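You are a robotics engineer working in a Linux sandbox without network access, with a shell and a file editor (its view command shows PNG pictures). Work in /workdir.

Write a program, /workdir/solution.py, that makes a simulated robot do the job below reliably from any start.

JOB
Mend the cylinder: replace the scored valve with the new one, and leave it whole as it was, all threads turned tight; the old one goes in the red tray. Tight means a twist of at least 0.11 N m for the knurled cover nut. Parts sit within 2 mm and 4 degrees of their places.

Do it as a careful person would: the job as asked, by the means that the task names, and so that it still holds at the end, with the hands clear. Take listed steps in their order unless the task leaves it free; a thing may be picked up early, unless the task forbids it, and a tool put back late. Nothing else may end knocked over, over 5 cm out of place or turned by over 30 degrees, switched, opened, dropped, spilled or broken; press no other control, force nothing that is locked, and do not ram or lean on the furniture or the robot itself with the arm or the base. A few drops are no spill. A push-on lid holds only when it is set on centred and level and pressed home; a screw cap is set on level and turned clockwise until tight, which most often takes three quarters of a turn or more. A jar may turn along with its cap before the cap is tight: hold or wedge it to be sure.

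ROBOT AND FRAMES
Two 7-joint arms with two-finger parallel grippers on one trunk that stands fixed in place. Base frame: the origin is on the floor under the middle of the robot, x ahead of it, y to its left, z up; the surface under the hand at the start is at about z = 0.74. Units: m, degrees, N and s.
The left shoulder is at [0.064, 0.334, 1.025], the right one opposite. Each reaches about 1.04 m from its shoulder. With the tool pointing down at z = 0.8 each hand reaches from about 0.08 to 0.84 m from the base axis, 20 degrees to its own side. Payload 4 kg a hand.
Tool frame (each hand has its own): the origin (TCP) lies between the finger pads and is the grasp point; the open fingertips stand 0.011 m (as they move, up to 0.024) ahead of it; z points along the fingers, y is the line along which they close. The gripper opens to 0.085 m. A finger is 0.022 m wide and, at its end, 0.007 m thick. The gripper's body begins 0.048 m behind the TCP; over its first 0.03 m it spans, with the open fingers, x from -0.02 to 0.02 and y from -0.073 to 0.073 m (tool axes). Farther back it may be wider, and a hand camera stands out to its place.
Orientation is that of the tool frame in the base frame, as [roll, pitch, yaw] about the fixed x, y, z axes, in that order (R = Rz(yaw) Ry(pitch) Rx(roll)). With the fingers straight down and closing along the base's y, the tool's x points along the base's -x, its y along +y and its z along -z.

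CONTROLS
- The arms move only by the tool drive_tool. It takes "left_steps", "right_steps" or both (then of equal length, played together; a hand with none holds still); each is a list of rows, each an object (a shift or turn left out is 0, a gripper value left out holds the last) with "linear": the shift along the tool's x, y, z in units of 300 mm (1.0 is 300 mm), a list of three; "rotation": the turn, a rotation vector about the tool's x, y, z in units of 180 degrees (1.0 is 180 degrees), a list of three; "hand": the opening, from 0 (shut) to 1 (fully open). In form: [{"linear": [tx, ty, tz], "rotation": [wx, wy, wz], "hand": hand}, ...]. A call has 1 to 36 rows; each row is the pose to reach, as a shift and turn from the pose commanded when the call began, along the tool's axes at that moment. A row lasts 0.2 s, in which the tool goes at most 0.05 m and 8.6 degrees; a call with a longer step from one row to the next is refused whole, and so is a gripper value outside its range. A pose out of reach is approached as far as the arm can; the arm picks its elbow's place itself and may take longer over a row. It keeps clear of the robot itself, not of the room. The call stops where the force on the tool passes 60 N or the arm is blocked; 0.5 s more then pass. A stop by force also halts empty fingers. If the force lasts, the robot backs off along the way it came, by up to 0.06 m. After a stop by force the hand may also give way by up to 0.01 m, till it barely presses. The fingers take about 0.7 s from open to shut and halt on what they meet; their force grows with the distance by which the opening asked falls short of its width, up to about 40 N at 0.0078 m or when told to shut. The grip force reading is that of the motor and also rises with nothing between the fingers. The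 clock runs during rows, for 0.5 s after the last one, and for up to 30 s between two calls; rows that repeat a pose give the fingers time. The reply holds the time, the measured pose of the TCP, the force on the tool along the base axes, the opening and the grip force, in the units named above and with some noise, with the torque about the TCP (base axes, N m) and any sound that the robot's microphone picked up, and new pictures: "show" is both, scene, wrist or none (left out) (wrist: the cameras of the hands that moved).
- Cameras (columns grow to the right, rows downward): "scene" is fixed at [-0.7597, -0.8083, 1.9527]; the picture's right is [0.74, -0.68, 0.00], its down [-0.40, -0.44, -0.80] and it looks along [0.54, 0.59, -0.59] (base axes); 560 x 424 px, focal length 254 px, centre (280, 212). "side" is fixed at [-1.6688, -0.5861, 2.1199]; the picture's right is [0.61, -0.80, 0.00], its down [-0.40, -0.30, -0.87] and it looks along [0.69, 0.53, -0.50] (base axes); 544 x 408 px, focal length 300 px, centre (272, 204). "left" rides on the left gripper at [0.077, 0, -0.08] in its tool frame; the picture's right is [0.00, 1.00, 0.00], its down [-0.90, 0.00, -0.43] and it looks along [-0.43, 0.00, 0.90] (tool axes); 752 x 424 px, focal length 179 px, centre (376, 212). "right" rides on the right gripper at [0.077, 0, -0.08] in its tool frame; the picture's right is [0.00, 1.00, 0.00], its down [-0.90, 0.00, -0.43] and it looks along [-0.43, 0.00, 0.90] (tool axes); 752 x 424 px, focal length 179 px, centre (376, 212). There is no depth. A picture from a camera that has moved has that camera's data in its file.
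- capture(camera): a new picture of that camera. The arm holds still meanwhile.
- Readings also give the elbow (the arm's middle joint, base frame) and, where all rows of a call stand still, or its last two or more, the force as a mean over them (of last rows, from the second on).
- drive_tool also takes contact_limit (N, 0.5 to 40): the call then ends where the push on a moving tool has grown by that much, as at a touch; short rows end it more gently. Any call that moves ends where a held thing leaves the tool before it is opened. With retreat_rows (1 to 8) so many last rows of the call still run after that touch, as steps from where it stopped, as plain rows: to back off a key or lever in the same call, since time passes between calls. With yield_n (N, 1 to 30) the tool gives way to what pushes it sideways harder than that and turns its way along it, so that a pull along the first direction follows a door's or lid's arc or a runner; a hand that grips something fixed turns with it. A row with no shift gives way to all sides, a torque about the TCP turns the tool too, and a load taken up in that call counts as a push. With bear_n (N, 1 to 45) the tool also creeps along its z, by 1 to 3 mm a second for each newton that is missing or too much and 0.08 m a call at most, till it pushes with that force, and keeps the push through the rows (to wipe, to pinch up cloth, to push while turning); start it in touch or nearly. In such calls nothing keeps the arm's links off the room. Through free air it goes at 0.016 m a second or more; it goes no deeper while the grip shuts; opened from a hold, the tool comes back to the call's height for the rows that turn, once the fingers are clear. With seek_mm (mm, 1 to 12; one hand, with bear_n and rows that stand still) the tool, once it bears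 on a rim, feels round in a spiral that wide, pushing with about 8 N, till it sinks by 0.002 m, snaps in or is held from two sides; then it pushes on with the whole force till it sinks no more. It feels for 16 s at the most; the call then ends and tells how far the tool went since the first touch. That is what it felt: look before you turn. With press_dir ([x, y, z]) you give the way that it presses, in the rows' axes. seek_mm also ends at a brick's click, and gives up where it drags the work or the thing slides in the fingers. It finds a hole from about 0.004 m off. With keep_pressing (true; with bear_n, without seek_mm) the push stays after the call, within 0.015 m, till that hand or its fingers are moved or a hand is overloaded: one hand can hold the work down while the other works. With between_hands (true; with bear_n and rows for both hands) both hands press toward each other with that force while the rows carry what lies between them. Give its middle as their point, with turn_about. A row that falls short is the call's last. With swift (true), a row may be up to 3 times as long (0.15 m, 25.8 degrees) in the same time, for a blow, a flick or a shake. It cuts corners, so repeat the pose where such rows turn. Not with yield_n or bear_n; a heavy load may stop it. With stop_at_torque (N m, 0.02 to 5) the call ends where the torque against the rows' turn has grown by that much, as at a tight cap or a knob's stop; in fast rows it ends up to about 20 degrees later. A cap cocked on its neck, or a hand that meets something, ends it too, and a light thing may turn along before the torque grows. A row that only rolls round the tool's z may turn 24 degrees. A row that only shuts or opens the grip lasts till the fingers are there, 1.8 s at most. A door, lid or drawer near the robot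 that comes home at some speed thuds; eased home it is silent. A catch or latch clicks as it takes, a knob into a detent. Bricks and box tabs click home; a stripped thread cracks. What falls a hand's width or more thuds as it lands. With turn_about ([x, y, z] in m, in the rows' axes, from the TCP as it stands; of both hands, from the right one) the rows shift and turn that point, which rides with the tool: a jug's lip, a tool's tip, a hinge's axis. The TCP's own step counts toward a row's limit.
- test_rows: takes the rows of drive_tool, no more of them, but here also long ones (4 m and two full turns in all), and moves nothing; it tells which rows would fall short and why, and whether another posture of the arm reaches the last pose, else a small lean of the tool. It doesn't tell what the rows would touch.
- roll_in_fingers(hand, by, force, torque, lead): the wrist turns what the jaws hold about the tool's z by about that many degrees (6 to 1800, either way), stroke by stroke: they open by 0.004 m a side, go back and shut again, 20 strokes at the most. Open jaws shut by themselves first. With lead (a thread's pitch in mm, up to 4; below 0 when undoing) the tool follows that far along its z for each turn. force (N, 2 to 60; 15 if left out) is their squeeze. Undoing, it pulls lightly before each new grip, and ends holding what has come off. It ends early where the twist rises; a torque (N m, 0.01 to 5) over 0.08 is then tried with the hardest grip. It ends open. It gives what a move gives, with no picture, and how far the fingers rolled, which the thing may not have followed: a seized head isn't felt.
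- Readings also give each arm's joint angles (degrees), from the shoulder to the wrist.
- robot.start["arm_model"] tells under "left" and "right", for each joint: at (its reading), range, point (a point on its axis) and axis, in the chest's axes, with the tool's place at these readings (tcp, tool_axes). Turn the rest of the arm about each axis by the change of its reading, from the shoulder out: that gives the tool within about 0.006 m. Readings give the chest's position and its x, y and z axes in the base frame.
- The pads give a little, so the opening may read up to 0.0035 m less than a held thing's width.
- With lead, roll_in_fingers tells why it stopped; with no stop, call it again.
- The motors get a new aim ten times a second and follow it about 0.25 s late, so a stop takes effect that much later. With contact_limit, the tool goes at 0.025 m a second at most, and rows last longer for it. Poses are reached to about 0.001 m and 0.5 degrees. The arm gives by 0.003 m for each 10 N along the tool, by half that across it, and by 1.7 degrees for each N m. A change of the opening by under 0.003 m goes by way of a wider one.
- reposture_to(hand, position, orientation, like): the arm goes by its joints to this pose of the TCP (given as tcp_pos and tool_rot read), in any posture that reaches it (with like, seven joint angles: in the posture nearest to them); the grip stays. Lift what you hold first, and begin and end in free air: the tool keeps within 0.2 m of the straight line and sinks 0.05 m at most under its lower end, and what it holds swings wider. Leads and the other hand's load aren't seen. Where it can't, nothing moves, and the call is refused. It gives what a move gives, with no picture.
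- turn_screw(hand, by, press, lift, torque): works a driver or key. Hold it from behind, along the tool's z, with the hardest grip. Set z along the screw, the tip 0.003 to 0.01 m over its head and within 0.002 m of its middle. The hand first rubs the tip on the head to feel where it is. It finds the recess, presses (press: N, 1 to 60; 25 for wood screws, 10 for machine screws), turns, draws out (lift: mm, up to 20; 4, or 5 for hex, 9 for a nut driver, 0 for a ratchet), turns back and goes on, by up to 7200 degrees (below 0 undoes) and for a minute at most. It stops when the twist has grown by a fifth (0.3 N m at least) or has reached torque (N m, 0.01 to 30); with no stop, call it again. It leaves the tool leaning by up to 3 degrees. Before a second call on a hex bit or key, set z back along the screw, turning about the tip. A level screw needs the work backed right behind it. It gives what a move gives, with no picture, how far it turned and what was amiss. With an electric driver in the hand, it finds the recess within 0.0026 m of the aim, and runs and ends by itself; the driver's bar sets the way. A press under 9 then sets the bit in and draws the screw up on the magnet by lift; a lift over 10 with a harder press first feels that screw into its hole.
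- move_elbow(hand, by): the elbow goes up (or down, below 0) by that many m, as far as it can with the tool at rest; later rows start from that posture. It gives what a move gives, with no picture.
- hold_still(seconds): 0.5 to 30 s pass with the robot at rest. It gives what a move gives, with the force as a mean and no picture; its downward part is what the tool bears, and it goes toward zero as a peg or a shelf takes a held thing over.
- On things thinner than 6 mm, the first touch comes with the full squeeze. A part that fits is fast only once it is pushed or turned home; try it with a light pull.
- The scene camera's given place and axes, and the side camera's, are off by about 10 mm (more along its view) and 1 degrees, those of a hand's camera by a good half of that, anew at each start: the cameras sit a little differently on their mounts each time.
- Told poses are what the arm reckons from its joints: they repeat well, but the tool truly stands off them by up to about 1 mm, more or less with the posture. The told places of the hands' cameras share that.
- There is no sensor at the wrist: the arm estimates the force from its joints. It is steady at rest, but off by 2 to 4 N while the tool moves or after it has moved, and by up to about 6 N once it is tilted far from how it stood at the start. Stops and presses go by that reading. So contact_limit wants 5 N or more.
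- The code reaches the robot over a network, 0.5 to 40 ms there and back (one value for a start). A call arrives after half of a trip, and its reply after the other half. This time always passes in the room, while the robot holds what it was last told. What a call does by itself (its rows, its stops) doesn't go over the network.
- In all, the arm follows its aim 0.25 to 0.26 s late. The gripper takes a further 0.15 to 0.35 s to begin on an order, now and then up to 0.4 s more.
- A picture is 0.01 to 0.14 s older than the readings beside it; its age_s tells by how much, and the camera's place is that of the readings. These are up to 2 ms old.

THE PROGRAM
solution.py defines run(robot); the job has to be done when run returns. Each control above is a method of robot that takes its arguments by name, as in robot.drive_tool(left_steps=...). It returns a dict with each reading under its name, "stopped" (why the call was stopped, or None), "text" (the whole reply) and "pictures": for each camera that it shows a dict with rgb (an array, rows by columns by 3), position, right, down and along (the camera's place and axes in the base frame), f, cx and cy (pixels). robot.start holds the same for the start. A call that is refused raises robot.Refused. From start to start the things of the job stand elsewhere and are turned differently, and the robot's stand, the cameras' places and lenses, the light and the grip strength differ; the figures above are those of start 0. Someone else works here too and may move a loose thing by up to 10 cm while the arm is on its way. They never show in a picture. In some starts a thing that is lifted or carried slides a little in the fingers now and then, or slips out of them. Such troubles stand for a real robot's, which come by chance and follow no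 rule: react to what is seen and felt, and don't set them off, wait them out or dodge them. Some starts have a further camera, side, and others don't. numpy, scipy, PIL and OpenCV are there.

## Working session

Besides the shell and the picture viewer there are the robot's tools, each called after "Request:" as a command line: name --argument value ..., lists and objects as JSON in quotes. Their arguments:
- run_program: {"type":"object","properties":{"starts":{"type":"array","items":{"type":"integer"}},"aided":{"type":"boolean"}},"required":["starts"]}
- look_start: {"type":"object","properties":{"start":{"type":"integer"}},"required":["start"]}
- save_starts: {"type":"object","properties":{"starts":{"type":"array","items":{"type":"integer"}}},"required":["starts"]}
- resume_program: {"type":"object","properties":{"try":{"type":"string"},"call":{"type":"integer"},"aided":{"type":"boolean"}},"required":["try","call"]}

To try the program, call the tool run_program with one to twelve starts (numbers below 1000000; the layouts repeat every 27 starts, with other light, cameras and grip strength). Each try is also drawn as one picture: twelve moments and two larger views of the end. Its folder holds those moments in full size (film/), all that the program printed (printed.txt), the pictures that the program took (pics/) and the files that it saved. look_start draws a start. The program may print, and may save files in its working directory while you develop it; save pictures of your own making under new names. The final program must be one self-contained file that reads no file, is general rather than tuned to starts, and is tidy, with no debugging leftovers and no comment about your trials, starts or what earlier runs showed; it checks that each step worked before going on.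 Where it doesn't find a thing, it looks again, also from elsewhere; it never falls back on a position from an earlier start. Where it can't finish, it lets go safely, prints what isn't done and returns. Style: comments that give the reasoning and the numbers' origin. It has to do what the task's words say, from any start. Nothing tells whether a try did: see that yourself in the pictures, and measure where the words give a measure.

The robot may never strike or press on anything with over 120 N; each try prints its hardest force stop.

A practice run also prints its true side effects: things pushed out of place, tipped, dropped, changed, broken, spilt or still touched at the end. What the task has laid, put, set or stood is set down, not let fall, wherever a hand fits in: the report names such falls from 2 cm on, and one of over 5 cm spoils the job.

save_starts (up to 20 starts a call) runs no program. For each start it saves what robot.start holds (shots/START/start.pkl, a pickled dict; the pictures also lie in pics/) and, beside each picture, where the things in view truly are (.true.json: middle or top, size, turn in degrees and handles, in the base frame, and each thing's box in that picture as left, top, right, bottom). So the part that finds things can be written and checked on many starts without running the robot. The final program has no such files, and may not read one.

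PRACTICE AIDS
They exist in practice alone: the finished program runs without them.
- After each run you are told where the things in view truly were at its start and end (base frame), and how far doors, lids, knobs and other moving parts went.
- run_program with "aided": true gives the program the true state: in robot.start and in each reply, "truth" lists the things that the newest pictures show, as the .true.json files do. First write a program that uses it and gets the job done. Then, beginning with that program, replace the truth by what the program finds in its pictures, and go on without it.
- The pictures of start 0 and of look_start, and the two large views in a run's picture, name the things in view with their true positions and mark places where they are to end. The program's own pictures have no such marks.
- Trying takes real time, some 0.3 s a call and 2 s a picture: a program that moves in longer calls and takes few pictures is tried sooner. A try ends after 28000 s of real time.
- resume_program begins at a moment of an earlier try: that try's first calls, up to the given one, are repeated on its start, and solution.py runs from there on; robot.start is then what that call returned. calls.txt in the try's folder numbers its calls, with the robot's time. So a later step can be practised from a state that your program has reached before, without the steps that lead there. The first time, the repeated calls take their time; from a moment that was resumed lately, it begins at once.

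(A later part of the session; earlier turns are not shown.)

```bash
cd /workdir && head -c 29000 src/6_job.py
```

```text
# ---------------------------------------------------------------- the job

CARRY = 165.0       # the tool's height over the table on its way: what it holds clears the studs by 19 mm
OVERVIEW = 300.0    # from here a picture takes in the whole workplace
HOVER = 24.0        # the last look is taken this far short of a touch
LOOKOUTS = (((-20, 120), (-140, 0), (-20, -120)), ((-160, 200), (40, 0), (-160, -200)))     # from the cylinder
TIGHT = 0.17        # N m: half as much again as the task asks, since the twist is only an estimate


def lifted(tool, level=TABLE + CARRY):
    return shift(z=max(level - tool[2, 3], 0)) @ tool


class Job:
    def __init__(self, robot):
        self.robot = robot
        self.arm, self.idle_arm = Arm(robot, "right"), Arm(robot, "left")
        self.nuts = [Nut(f"nut {number + 1}") for number in range(len(STUDS))]
        self.cover, self.tray = Cover("the cover"), Tray("the red tray")
        self.old, self.new = ScoredValve("the scored valve"), Valve("the new valve")
        self.cylinder = self.table = None
        self.hold = None        # the held part's pose in the tool's frame
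        self.awkward = False    # whether it is held only well enough to be laid somewhere better

    def others(self, part=None):
        parts = [*self.nuts, self.cover, self.tray, self.old, self.new]
        return [other for other in parts if other is not part and other.frame is not None and not other.lost]

    # ---- getting about

    def travel(self, goal, opening=None):
        """Go up, across, and down to a pose, feeling for anything that may be in the way down."""
        arm = self.arm
        if apart(arm.aim, goal) > 5 or np.linalg.norm(rotation_of(relative(arm.aim, goal))) > 10:
            level = max(TABLE + CARRY, arm.aim[2, 3] - 2, goal[2, 3])
            if arm.aim[2, 3] < level - 5:
                arm.move(lifted(arm.aim, level), 30)
            arm.reach(lifted(goal, level), opening)
            arm.raise_elbow()
        if goal[2, 3] < min(arm.aim[2, 3], TABLE + CARRY) - 5 and arm.move(goal, 5, opening, contact_limit=12) > 5:
            raise Blocked(goal)
        if np.abs(relative(arm.tool, goal)[:3, 3]).max() > 0.4 or opening is not None and abs(opening - arm.opening) > 1:
            arm.reach(goal, opening)

    def handiest(self, part, choices, opening):
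        """Of some poses of the tool and their awkwardness, the one that leaves the hand room and suits the arm."""
        def effort(tool, awkward):
            wrist = wrist_angle(tool)
            # The wrist leans freely to the sides, but not far along the arm.
            outward = (tool[:2, 3] - SHOULDER[:2]) / apart(tool, pose(SHOULDER))
            missed = sum(np.allclose(tool[:3, :3], miss[:3, :3], atol=0.3) and apart(tool, miss) < 20
                         for miss in part.misses)
            return (abs(wrist - self.arm.joints[6]) / 2 + 10 * max(abs(wrist) - 130, 0) + 10 * awkward
                    + 300 * abs(tool[:2, 2] @ outward) + 800 * missed)

        gap = self.table.gauge(self.others(part))
        best, least = None, np.inf
        for tool, awkward in sorted(choices, key=lambda choice: effort(*choice)):
            cost = effort(tool, awkward)
            if cost >= least:
                break
            if not part.fitted:
                # Points on the hand are 22 mm apart, so a corner can poke between them.
                for points, margin in ((HAND, 15), (fingers(opening(tool)), 3)):
                    cost += 3000 * max(1 - gap(placed(tool, points)) / margin, 0) ** 2
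            if cost < least:
                best, least = (tool, awkward), cost
        return best

    # ---- finding things

    def overview(self, frame, spots=LOOKOUTS[0]):
        views = []
        for spot in spots:
            self.travel(hand_at((*frame[:2, 3] + spot, TABLE + OVERVIEW), 180))
            views.append(self.arm.look())
        return views

    def find_cylinder(self):
        """Look for it in the right hand's reach, from the start's pose and then from others."""
        middle = pose((SHOULDER[0] + 450, SHOULDER[1] - 60, TABLE))
        for spot in (None, (-100, 0), (-50, -180), (-50, 180)):
            views = self.overview(middle, [spot]) if spot else [self.arm.view_from(self.robot.start)]
            frame, _ = search(CYLINDER, views, middle, 300, 6, range(0, 180, 15), free=UPRIGHT, keep=12)[0]
            frame[2, 3] = TABLE
            views = self.overview(frame)
            sightings = [(view, *mark) for view in views for mark in sight_marks(view, frame)]
            self.cylinder = calibrate(self.arm.lens, sightings, frame)
            if self.cylinder is not None:
                return views, sightings
        raise Trouble("the cylinder isn't to be found")

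    def measure_cylinder(self, views, sightings):
        """Close views from three sides tell the camera's error from the cylinder's place, all but the height."""
        for x, y, heading in ((50, 20, 270), (0, 0, 270), (-50, -20, 90), (0, 0, 90), (0, 0, 180)):
            self.travel(hand_at(self.cylinder[:3, 3] + (x, y, CARRY), heading))
            views.append(self.arm.look())
            sightings += [(views[-1], *mark) for mark in sight_marks(views[-1], self.cylinder)]
        frame = calibrate(self.arm.lens, sightings, self.cylinder)
        if frame is None:
            raise Trouble("the views of the cylinder don't agree")
        # The height is felt on the cover, halfway between its boss and its end.
        touch = min((frame @ hand_at((32, 0, COVER_TOP + TIP), spin) for spin in (90, 270)),
                    key=lambda tool: abs(wrist_angle(tool)))
        self.travel(shift(z=HOVER) @ touch, opening=3)
        self.arm.feel(shift(z=-15) @ touch)
        if not self.arm.stopped:
            raise Trouble("the cover isn't felt where it was seen")
        frame = calibrate(self.arm.lens, sightings, shift(z=self.arm.tool[2, 3] - touch[2, 3]) @ frame)
        # Nuts and bolts look the same from both ends; the rods tell which is which.
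        self.cylinder = max((frame, frame @ turn(z=180)), key=lambda each: score_of(CYLINDER, views, each))

    def survey(self):
        # The left hand starts over the workplace; it waits in front of its own shoulder.
        self.idle_arm.reach(pose((400, 250, TABLE + 360), axes=self.idle_arm.tool[:3, :3]))
        views, sightings = self.find_cylinder()
        self.measure_cylinder(views, sightings)
        for nut, stud in zip(self.nuts, STUDS):
            nut.home = self.cylinder @ shift(*stud, COVER_TOP)
        self.cover.home = self.cylinder @ shift(z=RIM)
        self.old.home = self.new.home = self.cylinder @ shift(VALVE_SEAT, 0, CHEST_FLOOR)
        for part in (*self.nuts, self.cover, self.old):
            part.frame, part.fitted = part.home, True
        self.table = Table(self.cylinder, views)
        self.table.learn(views, self.others())
        for part in (self.tray, self.new):
            self.look_for(part, views)
            self.table.learn(views, self.others())

    def hidden(self, point, view):
        """Whether the cylinder stands between the camera and a point beside it."""
        point, eye = placed(np.linalg.inv(self.cylinder), [point, view.camera[:3, 3]])
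        return point[2] < CHEST_FLOOR and slab(48, 40, 0, COVER_TOP).hides(point[None], eye)[0]

    def best_match(self, part, found):
        """The best of some poses and scores, leaving out those that put the part inside something or in mid air."""
        gap = self.table.gauge(self.others(part), strangers=False)
        for frame, score in sorted(found, key=lambda each: -each[1]):
            points = placed(frame, np.vstack([part.shape.corners, part.shape.core]))
            if -4 < min(gap(points), points[:, 2].min() - self.table.level) < 2 + part.shape.radius / 2:
                return frame, score
        return None, 0.0

    def sight(self, part):
        """Whether the part shows near where it was last, and lying the same way; if so, its pose is noted."""
        frame, score = self.best_match(part, search(part.shape, [self.arm.look()], part.frame, 14, 2, part.yaws))
        if score > part.seen:
            part.frame = frame
        return score > part.seen

    def match(self, part, views, place, fallen, close):
        """The best pose and score for a part near a place; one that has fallen may lie any way."""
        views = [view for view in views if not self.hidden(place + part.shape.middle, view)]
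        if len(views) < 2:
            return None, 0.0
        if not fallen:
            return self.best_match(part, search(part.shape, views, pose(place), 14, 2, part.yaws))
        found = [each for lie in (np.eye(4), *part.lies) for each in search(
            part.shape, views, part.resting(place, lie), 14, 2 if close else 3.5, part.yaws, (-4, 0, 4), UPRIGHT, 2)]
        if not close:
            return self.best_match(part, found)
        found.sort(key=lambda each: -each[1])
        frame, score = self.best_match(part, [fit(part.shape, views, frame, ANY_WAY, 2) for frame, _ in found[:5]])
        if frame is not None and tilt_of(frame) < 20:
            # Unless the pictures are clearly against it, it stands level, and on the table.
            level = part.resting((*placed(frame, part.shape.middle)[:2], frame[2, 3]), turn(z=yaw_of(frame)))
            for guess, free in ((shift(z=self.table.level - level[2, 3]) @ level, LEVEL), (level, UPRIGHT)):
                plain, plain_score = fit(part.shape, views, guess, free)
                if plain_score > 0.9 * score:
                    return plain, score
        return frame, score

    def look_round(self, point):
        """Views of a point from three sides, each from as low as the hand has room."""
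        gap = self.table.gauge(self.others())
        outward = np.append(point[:2] - self.cylinder[:2, 3], 0)
        point = point + outward * 25 / max(np.linalg.norm(outward), 50)
        views = []
        for heading in (90, 180, 270) if self.arm.joints[6] < 0 else (270, 180, 90):
            tool = hand_at(point + (0, 0, 70), heading)
            while gap(placed(tool, np.vstack([HAND, fingers(85), fingers(0)]))) < (50 if self.arm.load else 25):
                tool = shift(z=20) @ tool
            self.travel(tool, opening=None if self.arm.load else 85)
            views.append(self.arm.look())
        return views

    def likely_places(self, part, views, fallen):
        """Where it is worth trying the part's shape: at patches of its colour, and on top of the cylinder."""
        if part.colour:
            places = list(self.table.patches_of(part, views, self.others(part)))
        else:
            places = [frame[:3, 3] for frame, _ in search(part.shape, views, self.cylinder, 280, 6, part.yaws, keep=4)]
        if fallen and apart(part.frame, self.cylinder) < 100:
            levels = {NUT: [COVER_TOP], COVER: [RIM + 3, NUT_TOP - 4], VALVE: [CHEST_FLOOR + 3, RIM - 7]}[part.shape]
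            places += list(placed(self.cylinder, grid((-30, 0, 30), (-26, 0, 26), levels)[:, :3]))
        return places

    def look_for(self, part, views=None, fallen=False):
        """Search some views for a part, then the whole table from two sets of places, and check from close by."""
        checked, best = [], (None, 0.7 * part.seen)
        for spots in ((None,) if views else ()) + LOOKOUTS:
            views = self.overview(self.cylinder, spots) if spots else views
            found = [self.match(part, views[:3], place, fallen, close=False)
                     for place in self.likely_places(part, views, fallen)]
            for guess, score in sorted(found, key=lambda each: -each[1])[:4]:
                if score < part.seen / 2 or any(apart(guess, other) < 8 for other in checked):
                    continue
                checked.append(guess)
                middle = placed(guess, part.shape.middle)
                place = np.append(middle[:2], part.shape.lowest(guess))
                best = max(best, self.match(part, self.look_round(middle), place, fallen, close=True),
                           key=lambda each: each[1])
                if best[1] > part.seen:
                    part.frame = best[0]
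                    return
        # A fallen part may be half hidden. A fair likeness is worth a try: the fingers will tell.
        if best[0] is None or not fallen:
            raise Trouble(f"{part.name} isn't to be found")
        part.frame = best[0]

    def find(self, part):
        """Look at a loose part where it was last, and search for it if it has gone."""
        above = [(lifted(hand_at(part.middle, heading)), 0) for heading in range(60, 301, 30)]
        # From the cylinder's side the camera would have the chest in its way.
        above = [(tool, max(apart(tool, self.cylinder) - apart(tool @ shift(x=77), self.cylinder), 0) / 3)
                 for tool, _ in above]
        self.travel(self.handiest(part, above, lambda tool: 85)[0], opening=None if self.arm.load else 60)
        if not self.sight(part):
            self.look_for(part)

    def height_error(self, part, frame):
        """How far a part is seen above a pose, its level place being known."""
        seen, _ = search(part.shape, [self.arm.look()], frame, 0, 1, heights=around(12, 0.5), free=("z",))[0]
        return seen[2, 3] - frame[2, 3]

    # ---- picking up and setting down

    def aim_at(self, part):
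        """Hover short of the best grip on a part; returns that grip and the part's width in it."""
        grip, self.awkward = self.handiest(part, list(part.grips()), lambda tool: np.ptp(part.span(tool)) + part.play)
        width = np.ptp(part.span(grip))
        self.travel(grip @ shift(z=-HOVER), width + part.play)
        return grip, width

    def pick(self, part):
        """Grip a part and lift it clear."""
        arm = self.arm
        if not part.fitted:
            if self.stands(part):
                self.find(part)
            self.aim_at(part)
            if self.stands(part) and not self.sight(part):
                self.look_for(part)
        grip, width = self.aim_at(part)
        if arm.feel(grip, 4) < 6:
            arm.grip(0)
        # Closing, the fingers centre the part between them. The pads give, so the opening reads up to 3.5 mm short.
        self.hold = shift(y=-np.mean(part.span(arm.tool))) @ relative(arm.tool, part.frame)
        if (8 if self.awkward else width - 3.5) < arm.opening < width + 5:
            if part.fitted and part in self.nuts:
                self.unscrew(part)
            arm.load, part.fitted = width, False
            if arm.feel(arm.aim @ shift(z=-HOVER), 4, limit=20) < 5:
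                return
        part.misses.append(grip)
        part.lost = True
        arm.grip(width + part.play)
        arm.feel(grip @ shift(z=-HOVER), 5, limit=20)

    def stands(self, part):
        """Whether a part is upright on the table or in the tray, where one picture tells its place."""
        return tilt_of(part.frame) < 1 and part.frame[2, 3] < self.table.level + TRAY_FLOOR + 2

    def tool_for(self, frame):
        """Where the tool is when the held part is at this pose."""
        return frame @ np.linalg.inv(self.hold)

    def let_go(self, part):
        self.arm.grip(self.arm.opening + part.play)
        self.arm.move(self.arm.aim @ shift(z=-HOVER), 8)

    def best_way_down(self, part, places):
        """The handiest pose of the tool that stands the held part on one of some places."""
        lie = np.eye(4)
        if tilt_of(self.hold) < 135:
            # It was picked up lying. The hand can lean by 50 degrees before its body nears the table;
            # let go within 45 degrees of upright, a nut or a valve drops on to its foot.
            lie = min((DOWN @ turn(y=lean) @ self.hold for lean in (0, 50)), key=lambda each: tilt_of(each) // 25)
        choices = [(self.tool_for(part.resting(place, turn(z=yaw) @ lie)), 10 * (index > 0))
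                   for index, place in enumerate(places) for yaw in range(0, 360, 15)]
        return self.handiest(part, choices, lambda tool: self.arm.load + part.play)[0]

    def set_down(self, part, goal):
        """Lower the held part till it bears, let go, and see whether it stands."""
        self.travel(shift(z=HOVER) @ goal)
        self.arm.feel(shift(z=-10) @ goal)
        part.frame = goal @ self.hold
        self.let_go(part)
        part.lost = not (self.stands(part) and self.sight(part))
        return not part.lost

    def park(self, part):
        """Lay the held part on bare table near the cylinder, with room round it for the open fingers."""
        radius = max(part.shape.radius, 22) + (45 if self.awkward else 18)
        for _ in range(3):
            place = self.table.free_place(self.others(part), radius)
            goal = self.best_way_down(part, [place])
            self.travel(lifted(goal))
            part.frame = self.arm.tool @ self.hold
            if not self.awkward:
                self.table.learn([self.arm.look()], self.others())
            if self.table.room(self.others(part))[self.table.away(place) < 1].min() > radius - 10:
                break
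        return self.set_down(part, goal)

    def in_tray(self, part):
        x, y, z = relative(self.tray.frame, pose(part.middle))[:3, 3]
        return abs(x) < 47 and abs(y) < 37 and z < 22

    def put_in_tray(self, part):
        self.find(self.tray)
        places = placed(self.tray.frame, grid((0, -22, 22), (0, -12, 12), (TRAY_FLOOR,))[:, :3])
        return self.set_down(part, self.best_way_down(part, places)) and self.in_tray(part)

    def review_hold(self, part):
        """See whether the held part has slid. Of the small ones, too little shows to tell more than the height."""
        frame = self.arm.tool @ self.hold
        if part is self.cover:
            frame, _ = search(COVER, [self.arm.look()], frame, 4, 1, around(9, 3), around(10, 2), UPRIGHT)[0]
        else:
            frame = shift(z=self.height_error(part, frame)) @ frame
        self.hold = relative(self.arm.tool, frame)

    def lower_on(self, part, seat):
        """Lower the held part on to its seat on the cylinder; True if it has gone all the way."""
        def is_down():
            return (self.arm.tool @ self.hold)[2, 3] - seat[2, 3] < 2.5

        def goal(above):
            tool = self.tool_for(seat)
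            level = hand_at((0, 0, 0), heading_of(tool))
            return pose(seat[:3, 3] + (0, 0, above) - (level @ self.hold)[:3, 3]) @ level

        for _ in range(2):
            self.travel(goal(part.depth + 14))
            self.review_hold(part)
            self.arm.reach(goal(part.depth + 7))
            self.arm.feel(goal(-4))
            if not is_down():
                self.review_hold(part)
            if not is_down():
                self.arm.seek()
            if is_down():
                return True
        return False

    def check_seat(self, part):
        """Let go of a part on the cylinder, and see whether it sits as low as it should."""
        part.frame, part.fitted = part.home, True
        self.let_go(part)
        if abs(self.height_error(part, part.home)) > 2.5:
            self.recover(part)
        return part.fitted and part.frame[2, 3] - part.home[2, 3] < 2

    def seat(self, part):
        if self.lower_on(part, part.home):
            return self.check_seat(part)
        self.park(part)
        return False

    def deliver(self, part, put):
        """Pick a part up and put it somewhere, anew if it is dropped or doesn't end up there."""
        part.misses = []
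        for _ in range(30):
            try:
                if part.lost:
                    self.recover(part)
                elif not self.arm.load:
                    self.pick(part)
                elif self.awkward:
                    self.park(part)
                elif put(part):
                    return
            except Slipped:
                print(f"{part.name} has slipped from the fingers.".capitalize())
                part.frame, part.lost = self.arm.tool @ self.hold, True
            except Blocked as blocked:
                part.misses.append(blocked.goal)
        raise Trouble(f"{part.name} can't be brought to its place")

    def recover(self, part):
        """Find out what has become of a part that isn't where it was thought to be."""
        self.arm.move(lifted(self.arm.aim), 15)
        self.look_for(part, self.look_round(np.append(part.middle[:2], TABLE + RIM)), fallen=True)
        part.lost = False
        part.fitted = (apart(part.frame, part.home) < 2.5 and tilt_of(part.frame) < 4
                       and part.frame[2, 3] < part.home[2, 3] + THREAD + 3
                       and (part in self.nuts or abs(np.sin(np.radians(yaw_of(relative(part.home, part.frame))))) < 0.1))

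    # ---- the nuts

    def unscrew(self, nut):
        """Roll a nut off its stud. A call lasts a minute, which is about two of the thread's six turns."""
        to_go = (nut.home[2, 3] + THREAD - nut.frame[2, 3]) / PITCH * 360
        for _ in range(10):
            if to_go < -180 or to_go < 360 and (self.arm.stopped or self.arm.opening < 20):
                # At the very mouth of the thread a nut can jam; half a turn inward frees it.
                self.arm.reach(self.nut_grip(nut, THREAD - 2), opening=24)
                to_go = self.arm.screw(180, torque=TIGHT)
            to_go -= self.arm.screw(-1800, force=40)
            if "come off" in self.arm.stopped:
                return
            if "hold nothing" in self.arm.stopped or "left the tool" in self.arm.stopped:
                raise Slipped
        raise Trouble(f"{nut.name} doesn't come off its stud")

    def nut_grip(self, nut, height):
        """The tool round a nut that is so far up its thread, too high to rub on the cover once it is down."""
        return hand_at(nut.home[:3, 3] + (0, 0, height + TIP + 4), heading_of(self.arm.aim))

    def turn_tight(self, most):
        """Turn a nut by up to so many degrees, till it takes the torque twice running without moving on."""
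        firm = 0
        for _ in range(12):
            rolled = self.arm.screw(720, torque=TIGHT)
            most -= rolled
            firm = (firm + 1 if rolled < 45 else 1) if self.arm.stopped else 0
            if firm == 2 or most < 0:
                break
        return firm == 2 and ("rose to the torque" in self.arm.stopped or "too hard" in self.arm.stopped)

    def screw_on(self, nut):
        """Set the held nut on its stud and run it down till it bears."""
        if not self.lower_on(nut, pose(nut.home[:3, 3] + (0, 0, THREAD), yaw_of(self.arm.aim @ self.hold))):
            self.park(nut)
            return False
        # One turn makes it fast on the thread; then the fingers can be centred on the stud.
        rolled = self.arm.screw(360, torque=TIGHT)
        self.arm.reach(self.nut_grip(nut, THREAD - PITCH * rolled / 360))
        self.turn_tight(360 * (THREAD / PITCH + 1) - rolled)
        return self.check_seat(nut)

    def tighten(self, nut):
        """Try each nut again once all are down: drawing one down eases its neighbours."""
        grip = self.nut_grip(nut, 0)
        self.travel(shift(z=HOVER) @ grip, opening=30)
        self.arm.feel(grip, 4)
        if not self.turn_tight(720) or not self.check_seat(nut):
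            raise Trouble(f"{nut.name} doesn't come tight")

    # ---- all of it

    def check_tray(self):
        self.find(self.tray)
        self.find(self.old)
        if not self.in_tray(self.old):
            self.deliver(self.old, self.put_in_tray)

    def steps(self):
        return [("find the cylinder, the red tray and the new valve", self.survey),
                *((f"take off {nut.name}", self.deliver, nut, self.park) for nut in self.nuts),
                ("take off the cover", self.deliver, self.cover, self.park),
                ("put the scored valve in the red tray", self.deliver, self.old, self.put_in_tray),
                ("fit the new valve", self.deliver, self.new, self.seat),
                ("put the cover back", self.deliver, self.cover, self.seat),
                *((f"screw on {nut.name}", self.deliver, nut, self.screw_on) for nut in self.nuts),
                *((f"tighten {nut.name}", self.tighten, nut) for nut in self.nuts),
                ("see that the scored valve is still in the red tray", self.check_tray)]

    def stand_clear(self):
        self.arm.move(lifted(self.arm.aim, TABLE + OVERVIEW), 20)


def run(robot):
    job = Job(robot)
    steps = job.steps()
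    try:
        while steps:
            _, action, *arguments = steps[0]
            action(*arguments)
            steps.pop(0)
        print("Done: the new valve is fitted, the four nuts are tight, and the scored valve is in the red tray.")
    except (Trouble, robot.Refused) as trouble:
        print(f"Stopped: {trouble}. Not done: {'; '.join(step[0] for step in steps)}.")
    job.stand_clear()
```

```bash
cd /workdir && tail -c +29001 src/6_job.py; cat dev/spy.py dev/drop.py dev/s_nut.py dev/mk.sh dev/lg.sh dev/ev.py
```

```text
# ================================================================ development only
import pickle, traceback, time, functools
LOG = open('log.txt', 'w')
def log(*a): print(*a, file=LOG, flush=True)
def fmt(a):
    if isinstance(a, np.ndarray) and a.shape == (4, 4): return f'<{a[0,3]:.1f} {a[1,3]:.1f} {a[2,3]:.1f} y{yaw_of(a):.1f} t{tilt_of(a):.1f}>'
    if isinstance(a, Part): return a.name
    if isinstance(a, (float, np.floating)): return f'{a:.2f}'
    if isinstance(a, View): return 'V'
    if isinstance(a, Shape): return [k for k, v in globals().items() if v is a][0]
    if isinstance(a, (list, tuple)): return '[' + ' '.join(fmt(b) for b in a[:3]) + (f' ..{len(a)}' if len(a) > 3 else '') + ']'
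    if isinstance(a, np.ndarray): return str(a.round(1).tolist())[:120]
    if callable(a): return a.__name__
    return str(a)
class Spy:
    hook = None
    def inject(s, name, kw): return None
    def __init__(s, robot): s.robot, s.start, s.Refused, s.n, s.last, s.truth = robot, robot.start, robot.Refused, 0, robot.start, {}
    def __getattr__(s, name):
        def call(**kw):
            s.n += 1
            r = s.inject(name, kw) or getattr(s.robot, name)(**kw)
            if name != 'capture': s.last = r
            g = lambda k: s.last['right_' + k]
            p = np.array(g('tcp_pos')) * 1000
            near = sorted((t for t in r.get('truth') or [] if 'centre' in t and any(k in t['name'] for k in ('cover', 'valve')) and 'goal' not in t['name']), key=lambda t: np.linalg.norm(np.array(t['centre']) * 1000 - p + [0, 0, 20]))
            tr = ' T ' + ' '.join(f"{t['name'].split()[0]} {(np.array(t['centre'])*1000).round(1).tolist()} {t.get('yaw')} {t.get('tilt')}" for t in near[:1]) if near else ''
            if name == 'capture':
                pic = dict(r['pictures']['right']); pic['rgb'] = cv2.imencode('.png', pic['rgb'])[1]
                pickle.dump(dict(pic=pic, tool=JOB.arm.tool, w=JOB.arm.opening, truth=r.get('truth'), lens=(JOB.arm.lens.error, JOB.arm.lens.zoom, JOB.arm.lens.mount), cyl=JOB.cylinder, hold=JOB.hold, parts={q.name: (q.frame, q.fitted) for q in [*JOB.nuts, JOB.cover, JOB.tray, JOB.old, JOB.new]}, stack=list(STACK)), open(f'{s.n:04d}.pkl', 'wb'))
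                log(' ' * len(STACK), f'#{s.n} capture', tr)
            else:
                k = {a: (len(b) if a.endswith('steps') else b) for a, b in kw.items() if a != 'hand'}
                log(' ' * len(STACK), f'#{s.n}', name[:5], *[f'{a[:6]}={b}' for a, b in k.items()], 't', r['t'], p.round(1).tolist(), g('tool_rot'), 'F', g('contact_force'), 'Mz', g('moment')[2], 'w', round(g('gripper_width') * 1000, 1), g('gripper_force'), 'j', g('joint angles')[2], g('joint angles')[6], r.get('fingers rolled', ''), r.get('sound') or '', (r['stopped'] or '')[:110], tr)
            return r
        return call
STACK = []
def traced(f, quiet=False):
    @functools.wraps(f)
    def g(*a, **kw):
        head = f.__name__ + ' ' + ' '.join(fmt(b) for b in a if not isinstance(b, (Job, Table, Arm, Lens)))
        if not quiet: log(' ' * len(STACK), '>', head)
        STACK.append(head); t0 = time.process_time()
        try:
            if not quiet and Spy.hook: Spy.hook(f.__name__, a)
            r = f(*a, **kw)
        finally: STACK.pop()
        if r is not None and not any(h.startswith(('sight_marks', 'match')) for h in STACK): log(' ' * len(STACK), '<', head if quiet else f.__name__, '=', fmt(r), f'({time.process_time() - t0:.1f}s)')
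        return r
    return g
for _n, _f in list(vars(Job).items()):
    if callable(_f) and _n not in ('__init__', 'others', 'tool_for', 'steps', 'hidden', 'best_match', 'nut_grip', 'stands'): setattr(Job, _n, traced(_f, _n in ('handiest', 'in_tray', 'match')))
Table.patches_of = traced(Table.patches_of, True)
search, calibrate = traced(search, True), traced(calibrate, True)
_marks = sight_marks
def sight_marks(*a): return list(_marks(*a))
sight_marks = traced(sight_marks, True)
_init = Job.__init__
def _new(self, robot):
    global JOB
    JOB = self; _init(self, robot)
Job.__init__ = _new
def state(): return dict(lens=(JOB.arm.lens.error, JOB.arm.lens.zoom, JOB.arm.lens.mount), cyl=JOB.cylinder, bare=JOB.table.bare.astype(np.float16), wood=JOB.table.wood, parts={q.name: dict(vars(q)) for q in JOB.others()})
_deliver = Job.deliver
def deliver(self, *a):
    pickle.dump(state(), open(f'state{self.robot.n:04d}.st', 'wb')); return _deliver(self, *a)
Job.deliver = deliver
_run = run
def run(robot):
    try: _run(Spy(robot))
    except Exception: print(traceback.format_exc()[-700:]); log(traceback.format_exc())
    log('cpu', time.process_time())

# ---- injected slips
RNG = np.random.default_rng(); PLAN = dict(left=0, where='any', rows=0)
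def arm_slip(where):
    PLAN.update(left=1, where=where, rows=RNG.integers(1, 9 if where == 'cyl' else 25))
def inject(s, name, kw):
    rows = kw.get('right_steps')
    if not (PLAN['left'] and rows and JOB.arm.load and not JOB.awkward and 'bear_n' not in kw): return None
    for k, row in enumerate(rows[:-2]):
        p = placed(JOB.arm.aim, np.array(row['linear']) * 300)
        if PLAN['where'] == 'cyl' and np.linalg.norm(p[:2] - JOB.cylinder[:2, 3]) > 110: continue
        PLAN['rows'] -= 0.25 if 'contact_limit' in kw else 1
        if PLAN['rows'] <= 0:
            PLAN['left'] = 0
            rows = [dict(r) for r in rows[:k + 1] + rows[k:k + 1] * 3]; rows[max(k - 1, 0)]['hand'] = (JOB.arm.load + 8) / 85
            s.robot.drive_tool(right_steps=rows); s.n += 1
            log('INJECT', p.round())
            return s.robot.drive_tool(right_steps=[dict(hand=0)])
Spy.inject = inject
def dropping(job, part, put, where):
    arm_slip(where); t0 = job.robot.last['t']; job.deliver(part, put); PLAN['left'] = 0
    log('CYCLE', part.name, where, job.robot.last['t'] - t0)
def steps(job):
    nut = job.nuts[RNG.integers(4)]
    def on_stud(part):
        if not job.lower_on(nut, pose(nut.home[:3, 3] + (0, 0, THREAD), yaw_of(job.arm.aim @ job.hold))): job.park(nut); return False
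        job.arm.screw(400, torque=TIGHT); nut.frame, nut.fitted = shift(z=5.2) @ nut.home, True
        job.let_go(nut); log('ONSTUD False')
        return True
    def loop():
        for k in range(20):
            if job.robot.last['t'] > 900: break
            dropping(job, nut, job.park, 'cyl'); dropping(job, nut, on_stud, 'cyl')
            if k == 0: dropping(job, job.new, lambda p: job.travel(shift(z=8) @ lifted(hand_at(job.cylinder[:3, 3] + (-140, 0, 0), 120))) or job.park(p), 'any')
    return [('survey', job.survey), ('loop', loop)]
Job.steps = steps
#!/bin/sh
# usage: mk.sh [extra dev files]
cd /workdir && cat src/*.py "$@" > solution.py && python -c "import solution" && wc -l solution.py; rm -f log.txt
#!/bin/bash
# lg.sh run from to : compact log
sed -n "$2,$3p" /workdir/runs/$1/log.txt | grep -v "> travel\|< handiest\|> sight\|< sight\|> height_error\|> let_go" | sed -E 's/^ +//; s/drive right_=/d/; s/stopped in row [0-9]+ \(right hand\): the force on the tool changed.*pose ?/TOUCH/; s/ t [0-9.]+ / /; s/, /,/g; s/\.0\b//g; s/ +/ /g; s/ \([0-9.]+s\)//' | cut -c1-${4:-210}
import sys,re,glob
for f in sorted(glob.glob(f'/workdir/runs/{sys.argv[1]}*/log.txt')):
    print('==',f.split('/')[-2]); T=''
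    for i,l in enumerate(open(f)):
        l=l.strip()
        if ' T ' in l: T=l.split(' T ')[1].replace('.0','').replace(', ',',')
        if l.startswith(('INJECT','CYCLE','ONSTUD','> recover','< pick = False','< lower_on = False','< set_down = False','< check_seat = False')): print(i+1,l[:50],'|',T if 'False' in l else '')
        elif l.startswith('< match') and len(sys.argv)>2 and prev.startswith('< look_round'): print(i+1,'  close',l.split('=')[1].strip(),'|',T)
        elif l.startswith('< aim_at') and len(sys.argv)>2 and not 't180.0' in l and l[:18]!=globals().get('la'): print(i+1,'  ',l[:70]); la=l[:18]
        prev=l
```

Request:
run_program --starts '[0,3,6,9,12,13,17,21]' --aided true

```text
start 0: the program ran to its end; ended at 949 s after 362 calls; force stops 0; side effects: none; picture: runs/014_start0/film.png
truly, at the start (base frame, m): new valve middle [0.555, -0.319, 0.75], turned -166.0 degrees; steam chest cover middle [0.55, -0.47, 0.847], turned -90.0 degrees; knurled cover nut middle [0.517, -0.428, 0.846], turned -90.0 degrees; knurled cover nut middle [0.584, -0.428, 0.846], turned -90.0 degrees; knurled cover nut middle [0.517, -0.511, 0.846], turned -90.0 degrees; knurled cover nut middle [0.584, -0.511, 0.846], turned -90.0 degrees; worn tray top [0.521, -0.608, 0.744], turned 180.0 degrees; red tray middle [0.521, -0.608, 0.751], turned 180.0 degrees; ashpan middle [0.531, -0.104, 0.766], turned -90.0 degrees
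truly, at the end (base frame, m): new valve middle [0.421, -0.512, 0.75], turned 120.0 degrees; steam chest cover middle [0.55, -0.47, 0.847], turned -90.0 degrees; knurled cover nut middle [0.517, -0.428, 0.846], turned -90.0 degrees; knurled cover nut middle [0.584, -0.428, 0.846], turned 77.0 degrees; knurled cover nut middle [0.517, -0.511, 0.846], turned -90.0 degrees; knurled cover nut middle [0.584, -0.511, 0.846], turned -90.0 degrees; worn tray top [0.521, -0.608, 0.744], turned 180.0 degrees; steam chest leaflet middle [0.824, -0.522, 0.873], turned -105.0 degrees; firebar middle [0.474, 0.3, 0.761], turned -90.0 degrees; red tray middle [0.521, -0.608, 0.751], turned 180.0 degrees; firebar middle [0.496, 0.3, 0.761], turned -90.0 degrees; firebar middle [0.518, 0.3, 0.761], turned -90.0 degrees; firebar middle [0.54, 0.3, 0.761], turned -90.0 degrees; firebar middle [0.562, 0.3, 0.761], turned -90.0 degrees; firebar rest middle [0.551, 0.3, 0.752], turned -90.0 degrees; ashpan middle [0.531, -0.104, 0.766], turned -90.0 degrees
Nut 4 has slipped from the fingers.
Nut 4 has slipped from the fingers.
The new valve has slipped from the fingers.
Nut 4 has slipped from the fingers.
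Nut 4 has slipped from the fingers.
Done: the new valve is fitted, the four nuts are tight, and the scored valve is in the red tray.

start 3: the program ran to its end; ended at 932 s after 353 calls; force stops 0; side effects: none; picture: runs/014_start3/film.png
truly, at the start (base frame, m): new valve middle [0.532, -0.282, 0.75], turned -38.0 degrees; steam chest cover middle [0.55, -0.47, 0.847], turned -90.0 degrees; knurled cover nut middle [0.517, -0.428, 0.846], turned -90.0 degrees; knurled cover nut middle [0.584, -0.428, 0.846], turned -90.0 degrees; knurled cover nut middle [0.517, -0.511, 0.846], turned -90.0 degrees; knurled cover nut middle [0.584, -0.511, 0.846], turned -90.0 degrees; worn tray top [0.431, -0.475, 0.744], turned -87.0 degrees; ashpan middle [0.531, -0.104, 0.766], turned -90.0 degrees; copper fire ring middle [0.683, -0.1, 0.752], turned -90.0 degrees; red tray middle [0.431, -0.475, 0.751], turned -87.0 degrees; steel fire arch middle [0.666, 0.078, 0.763], turned 0.0 degrees; damper middle [0.661, 0.172, 0.754], turned -90.0 degrees; steam chest leaflet middle [0.806, -0.523, 0.873], turned -74.0 degrees; grate leaflet middle [0.885, 0.1, 0.873], turned -90.0 degrees
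truly, at the end (base frame, m): new valve middle [0.505, -0.6, 0.75], turned -105.0 degrees; steam chest cover middle [0.55, -0.47, 0.847], turned -90.0 degrees; knurled cover nut middle [0.517, -0.428, 0.851], turned 82.0 degrees; knurled cover nut middle [0.584, -0.428, 0.846], turned -90.0 degrees; knurled cover nut middle [0.517, -0.511, 0.846], turned -90.0 degrees; knurled cover nut middle [0.584, -0.511, 0.846], turned -90.0 degrees; worn tray top [0.431, -0.475, 0.744], turned -87.0 degrees; red tray middle [0.431, -0.475, 0.751], turned -87.0 degrees; firebar middle [0.474, 0.3, 0.761], turned -90.0 degrees; firebar middle [0.496, 0.3, 0.761], turned -90.0 degrees; firebar middle [0.518, 0.3, 0.761], turned -90.0 degrees; firebar middle [0.54, 0.3, 0.761], turned -90.0 degrees; steam chest leaflet middle [0.806, -0.523, 0.873], turned -74.0 degrees; firebar middle [0.562, 0.3, 0.761], turned -90.0 degrees; firebar rest middle [0.551, 0.3, 0.752], turned -90.0 degrees; ashpan middle [0.531, -0.104, 0.766], turned -90.0 degrees
Nut 2 has slipped from the fingers.
Nut 2 has slipped from the fingers.
The new valve has slipped from the fingers.
Nut 2 has slipped from the fingers.
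Done: the new valve is fitted, the four nuts are tight, and the scored valve is in the red tray.

start 6: the program ran to its end; ended at 1012 s after 430 calls; force stops 0; side effects: none; picture: runs/014_start6/film.png
truly, at the start (base frame, m): new valve middle [0.406, -0.558, 0.75], turned -174.0 degrees; steam chest cover middle [0.6, -0.47, 0.847], turned -90.0 degrees; knurled cover nut middle [0.567, -0.428, 0.846], turned -90.0 degrees; knurled cover nut middle [0.634, -0.428, 0.846], turned -90.0 degrees; knurled cover nut middle [0.567, -0.511, 0.846], turned -90.0 degrees; knurled cover nut middle [0.634, -0.511, 0.846], turned -90.0 degrees; worn tray top [0.627, -0.605, 0.744], turned -165.0 degrees; red tray middle [0.627, -0.605, 0.751], turned -165.0 degrees; ashpan middle [0.581, -0.104, 0.766], turned -90.0 degrees; steam chest leaflet middle [0.848, -0.452, 0.873], turned -86.0 degrees
truly, at the end (base frame, m): new valve middle [0.471, -0.511, 0.75], turned 120.0 degrees; steam chest cover middle [0.6, -0.47, 0.847], turned -90.0 degrees; knurled cover nut middle [0.567, -0.428, 0.846], turned -90.0 degrees; knurled cover nut middle [0.634, -0.428, 0.846], turned -90.0 degrees; knurled cover nut middle [0.567, -0.511, 0.846], turned -90.0 degrees; knurled cover nut middle [0.633, -0.511, 0.846], turned 179.0 degrees; worn tray top [0.627, -0.605, 0.744], turned -165.0 degrees; steam chest leaflet middle [0.848, -0.452, 0.873], turned -86.0 degrees; red tray middle [0.627, -0.605, 0.751], turned -165.0 degrees; firebar middle [0.524, 0.3, 0.761], turned -90.0 degrees; firebar middle [0.546, 0.3, 0.761], turned -90.0 degrees; firebar middle [0.568, 0.3, 0.761], turned -90.0 degrees; firebar middle [0.59, 0.3, 0.761], turned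 -90.0 degrees; firebar middle [0.612, 0.3, 0.761], turned -90.0 degrees; firebar rest middle [0.601, 0.3, 0.752], turned -90.0 degrees
Nut 1 has slipped from the fingers.
Nut 1 has slipped from the fingers.
The new valve has slipped from the fingers.
Nut 1 has slipped from the fingers.
Done: the new valve is fitted, the four nuts are tight, and the scored valve is in the red tray.

start 9: the program ran to its end; ended at 1206 s after 527 calls; force stops 0; side effects: none; picture: runs/014_start9/film.png
truly, at the start (base frame, m): new valve middle [0.39, -0.331, 0.75], turned 42.0 degrees; steam chest cover middle [0.55, -0.47, 0.847], turned -90.0 degrees; knurled cover nut middle [0.516, -0.428, 0.846], turned -90.0 degrees; knurled cover nut middle [0.583, -0.429, 0.846], turned -90.0 degrees; knurled cover nut middle [0.517, -0.511, 0.846], turned -90.0 degrees; knurled cover nut middle [0.584, -0.512, 0.846], turned -90.0 degrees; worn tray top [0.545, -0.645, 0.744], turned -90.0 degrees; red tray middle [0.545, -0.645, 0.751], turned -90.0 degrees; ashpan middle [0.531, -0.104, 0.766], turned -90.0 degrees
truly, at the end (base frame, m): new valve middle [0.423, -0.516, 0.75], turned -60.0 degrees; steam chest cover middle [0.55, -0.47, 0.847], turned -90.0 degrees; knurled cover nut middle [0.516, -0.428, 0.846], turned -90.0 degrees; knurled cover nut middle [0.583, -0.429, 0.846], turned -90.0 degrees; knurled cover nut middle [0.517, -0.512, 0.846], turned 2.0 degrees; knurled cover nut middle [0.584, -0.512, 0.846], turned -90.0 degrees; worn tray top [0.545, -0.645, 0.744], turned -90.0 degrees; red tray middle [0.545, -0.645, 0.751], turned -90.0 degrees; firebar middle [0.474, 0.3, 0.761], turned -90.0 degrees; firebar middle [0.496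, 0.3, 0.761], turned -90.0 degrees; firebar middle [0.518, 0.3, 0.761], turned -90.0 degrees; firebar middle [0.54, 0.3, 0.761], turned -90.0 degrees; firebar middle [0.562, 0.3, 0.761], turned -90.0 degrees; firebar rest middle [0.551, 0.3, 0.752], turned -90.0 degrees; steam chest leaflet middle [0.863, -0.392, 0.873], turned -91.0 degrees; damper middle [0.661, 0.171, 0.754], turned -90.0 degrees
Nut 3 has slipped from the fingers.
The new valve has slipped from the fingers.
The new valve has slipped from the fingers.
The new valve has slipped from the fingers.
Nut 3 has slipped from the fingers.
Nut 3 has slipped from the fingers.
Done: the new valve is fitted, the four nuts are tight, and the scored valve is in the red tray.

start 12: the program ran to its end; ended at 939 s after 365 calls; force stops 0; side effects: none; picture: runs/014_start12/film.png
truly, at the start (base frame, m): new valve middle [0.513, -0.274, 0.75], turned 142.0 degrees; steam chest cover middle [0.55, -0.47, 0.847], turned -90.0 degrees; knurled cover nut middle [0.517, -0.428, 0.846], turned -90.0 degrees; knurled cover nut middle [0.584, -0.428, 0.846], turned -90.0 degrees; knurled cover nut middle [0.517, -0.511, 0.846], turned -90.0 degrees; knurled cover nut middle [0.584, -0.511, 0.846], turned -90.0 degrees; worn tray top [0.545, -0.645, 0.744], turned -90.0 degrees; red tray middle [0.545, -0.645, 0.751], turned -90.0 degrees; steam chest leaflet middle [0.81, -0.486, 0.873], turned -86.0 degrees; ashpan middle [0.531, -0.104, 0.766], turned -90.0 degrees
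truly, at the end (base frame, m): new valve middle [0.421, -0.512, 0.75], turned 120.0 degrees; steam chest cover middle [0.55, -0.47, 0.847], turned -90.0 degrees; knurled cover nut middle [0.517, -0.428, 0.846], turned -90.0 degrees; knurled cover nut middle [0.584, -0.428, 0.851], turned 166.0 degrees; knurled cover nut middle [0.517, -0.511, 0.846], turned -90.0 degrees; knurled cover nut middle [0.584, -0.511, 0.846], turned -90.0 degrees; worn tray top [0.545, -0.645, 0.744], turned -90.0 degrees; steam chest leaflet middle [0.81, -0.486, 0.873], turned -86.0 degrees; firebar middle [0.474, 0.3, 0.761], turned -90.0 degrees; firebar middle [0.496, 0.3, 0.761], turned -90.0 degrees; firebar middle [0.518, 0.3, 0.761], turned -90.0 degrees; red tray middle [0.545, -0.645, 0.751], turned -90.0 degrees; firebar middle [0.54, 0.3, 0.761], turned -90.0 degrees; firebar middle [0.562, 0.3, 0.761], turned -90.0 degrees; firebar rest middle [0.551, 0.3, 0.752], turned -90.0 degrees; ashpan middle [0.531, -0.104, 0.766], turned -90.0 degrees
Nut 4 has slipped from the fingers.
Nut 4 has slipped from the fingers.
The new valve has slipped from the fingers.
Nut 4 has slipped from the fingers.
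Done: the new valve is fitted, the four nuts are tight, and the scored valve is in the red tray.

start 13: the program ran to its end; ended at 1866 s after 799 calls; force stops 0; side effects: slide valve new is still touched; picture: runs/014_start13/film.png
truly, at the start (base frame, m): new valve middle [0.419, -0.428, 0.75], turned -7.0 degrees; steam chest cover middle [0.55, -0.47, 0.847], turned -90.0 degrees; knurled cover nut middle [0.516, -0.428, 0.846], turned -90.0 degrees; knurled cover nut middle [0.583, -0.429, 0.846], turned -90.0 degrees; knurled cover nut middle [0.517, -0.511, 0.846], turned -90.0 degrees; knurled cover nut middle [0.584, -0.512, 0.846], turned -90.0 degrees; worn tray top [0.545, -0.645, 0.744], turned -90.0 degrees; ashpan middle [0.531, -0.104, 0.766], turned -90.0 degrees; steel fire arch middle [0.666, 0.078, 0.763], turned 0.0 degrees; copper fire ring middle [0.683, -0.1, 0.752], turned -90.0 degrees; damper middle [0.661, 0.171, 0.754], turned -90.0 degrees; grate leaflet middle [0.885, 0.1, 0.873], turned -90.0 degrees; firebar middle [0.54, 0.3, 0.761], turned -90.0 degrees; firebar middle [0.562, 0.3, 0.761], turned -90.0 degrees; firebar middle [0.518, 0.3, 0.761], turned -90.0 degrees; red tray middle [0.545, -0.645, 0.751], turned -90.0 degrees
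truly, at the end (base frame, m): new valve middle [0.428, -0.5, 1.025], turned 150.0 degrees; steam chest cover middle [0.55, -0.47, 0.847], turned -90.0 degrees; knurled cover nut middle [0.516, -0.428, 0.846], turned -90.0 degrees; knurled cover nut middle [0.584, -0.428, 0.851], turned 94.0 degrees; knurled cover nut middle [0.517, -0.511, 0.846], turned -90.0 degrees; knurled cover nut middle [0.584, -0.512, 0.846], turned -90.0 degrees; worn tray top [0.545, -0.645, 0.744], turned -90.0 degrees; firebar middle [0.474, 0.3, 0.761], turned -90.0 degrees; red tray middle [0.545, -0.645, 0.751], turned -90.0 degrees; firebar middle [0.496, 0.3, 0.761], turned -90.0 degrees; firebar middle [0.518, 0.3, 0.761], turned -90.0 degrees; firebar middle [0.54, 0.3, 0.761], turned -90.0 degrees; firebar middle [0.562, 0.3, 0.761], turned -90.0 degrees; firebar rest middle [0.551, 0.3, 0.752], turned -90.0 degrees; damper middle [0.661, 0.171, 0.754], turned -90.0 degrees
Nut 4 has slipped from the fingers.
Nut 4 has slipped from the fingers.
The new valve has slipped from the fingers.
Stopped: the new valve can't be brought to its place. Not done: loop.

start 17: the program ran to its end; ended at 1113 s after 467 calls; force stops 0; side effects: none; picture: runs/014_start17/film.png
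truly, at the start (base frame, m): new valve middle [0.521, -0.319, 0.75], turned -20.0 degrees; steam chest cover middle [0.55, -0.47, 0.847], turned -90.0 degrees; knurled cover nut middle [0.517, -0.428, 0.846], turned -90.0 degrees; knurled cover nut middle [0.584, -0.428, 0.846], turned -90.0 degrees; knurled cover nut middle [0.517, -0.511, 0.846], turned -90.0 degrees; knurled cover nut middle [0.584, -0.511, 0.846], turned -90.0 degrees; worn tray top [0.545, -0.645, 0.744], turned -90.0 degrees; ashpan middle [0.531, -0.104, 0.766], turned -90.0 degrees; steel fire arch middle [0.666, 0.078, 0.763], turned 0.0 degrees
truly, at the end (base frame, m): new valve middle [0.423, -0.516, 0.75], turned -59.0 degrees; steam chest cover middle [0.55, -0.47, 0.847], turned -90.0 degrees; knurled cover nut middle [0.517, -0.428, 0.846], turned -90.0 degrees; knurled cover nut middle [0.584, -0.428, 0.846], turned -90.0 degrees; knurled cover nut middle [0.516, -0.512, 0.846], turned -68.0 degrees; knurled cover nut middle [0.584, -0.511, 0.846], turned -90.0 degrees; worn tray top [0.545, -0.645, 0.744], turned -90.0 degrees; red tray middle [0.545, -0.645, 0.751], turned -90.0 degrees; steam chest leaflet middle [0.785, -0.476, 0.873], turned -86.0 degrees; firebar middle [0.474, 0.3, 0.761], turned -90.0 degrees; firebar middle [0.496, 0.3, 0.761], turned -90.0 degrees; firebar middle [0.518, 0.3, 0.761], turned -90.0 degrees; firebar middle [0.54, 0.3, 0.761], turned -90.0 degrees; firebar middle [0.562, 0.3, 0.761], turned -90.0 degrees; firebar rest middle [0.551, 0.3, 0.752], turned -90.0 degrees; damper middle [0.661, 0.172, 0.754], turned -90.0 degrees
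Nut 3 has slipped from the fingers.
The new valve has slipped from the fingers.
Nut 3 has slipped from the fingers.
Done: the new valve is fitted, the four nuts are tight, and the scored valve is in the red tray.

start 21: the program ran to its end; ended at 992 s after 355 calls; force stops 0; side effects: none; picture: runs/014_start21/film.png
truly, at the start (base frame, m): new valve middle [0.434, -0.305, 0.75], turned 18.0 degrees; steam chest cover middle [0.55, -0.47, 0.847], turned -90.0 degrees; knurled cover nut middle [0.516, -0.428, 0.846], turned -90.0 degrees; knurled cover nut middle [0.583, -0.429, 0.846], turned -90.0 degrees; knurled cover nut middle [0.517, -0.511, 0.846], turned -90.0 degrees; knurled cover nut middle [0.584, -0.512, 0.846], turned -90.0 degrees; worn tray top [0.415, -0.508, 0.744], turned -91.0 degrees; red tray middle [0.415, -0.508, 0.751], turned -91.0 degrees; steam chest leaflet middle [0.763, -0.604, 0.873], turned -85.0 degrees; ashpan middle [0.531, -0.104, 0.766], turned -90.0 degrees
truly, at the end (base frame, m): new valve middle [0.439, -0.397, 0.75], turned -60.0 degrees; steam chest cover middle [0.55, -0.47, 0.847], turned -90.0 degrees; knurled cover nut middle [0.516, -0.428, 0.851], turned 179.0 degrees; knurled cover nut middle [0.583, -0.429, 0.846], turned -90.0 degrees; knurled cover nut middle [0.517, -0.511, 0.846], turned -90.0 degrees; knurled cover nut middle [0.584, -0.512, 0.846], turned -90.0 degrees; worn tray top [0.415, -0.508, 0.744], turned -91.0 degrees; red tray middle [0.415, -0.508, 0.751], turned -91.0 degrees; firebar middle [0.474, 0.3, 0.761], turned -90.0 degrees; firebar middle [0.496, 0.3, 0.761], turned -90.0 degrees; firebar middle [0.518, 0.3, 0.761], turned -90.0 degrees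; firebar middle [0.54, 0.3, 0.761], turned -90.0 degrees; firebar middle [0.562, 0.3, 0.761], turned -90.0 degrees; firebar rest middle [0.551, 0.3, 0.752], turned -90.0 degrees; ashpan middle [0.531, -0.104, 0.766], turned -90.0 degrees; damper middle [0.661, 0.171, 0.754], turned -90.0 degrees
Nut 2 has slipped from the fingers.
Nut 2 has slipped from the fingers.
The new valve has slipped from the fingers.
The new valve has slipped from the fingers.
Done: the new valve is fitted, the four nuts are tight, and the scored valve is in the red tray.
```

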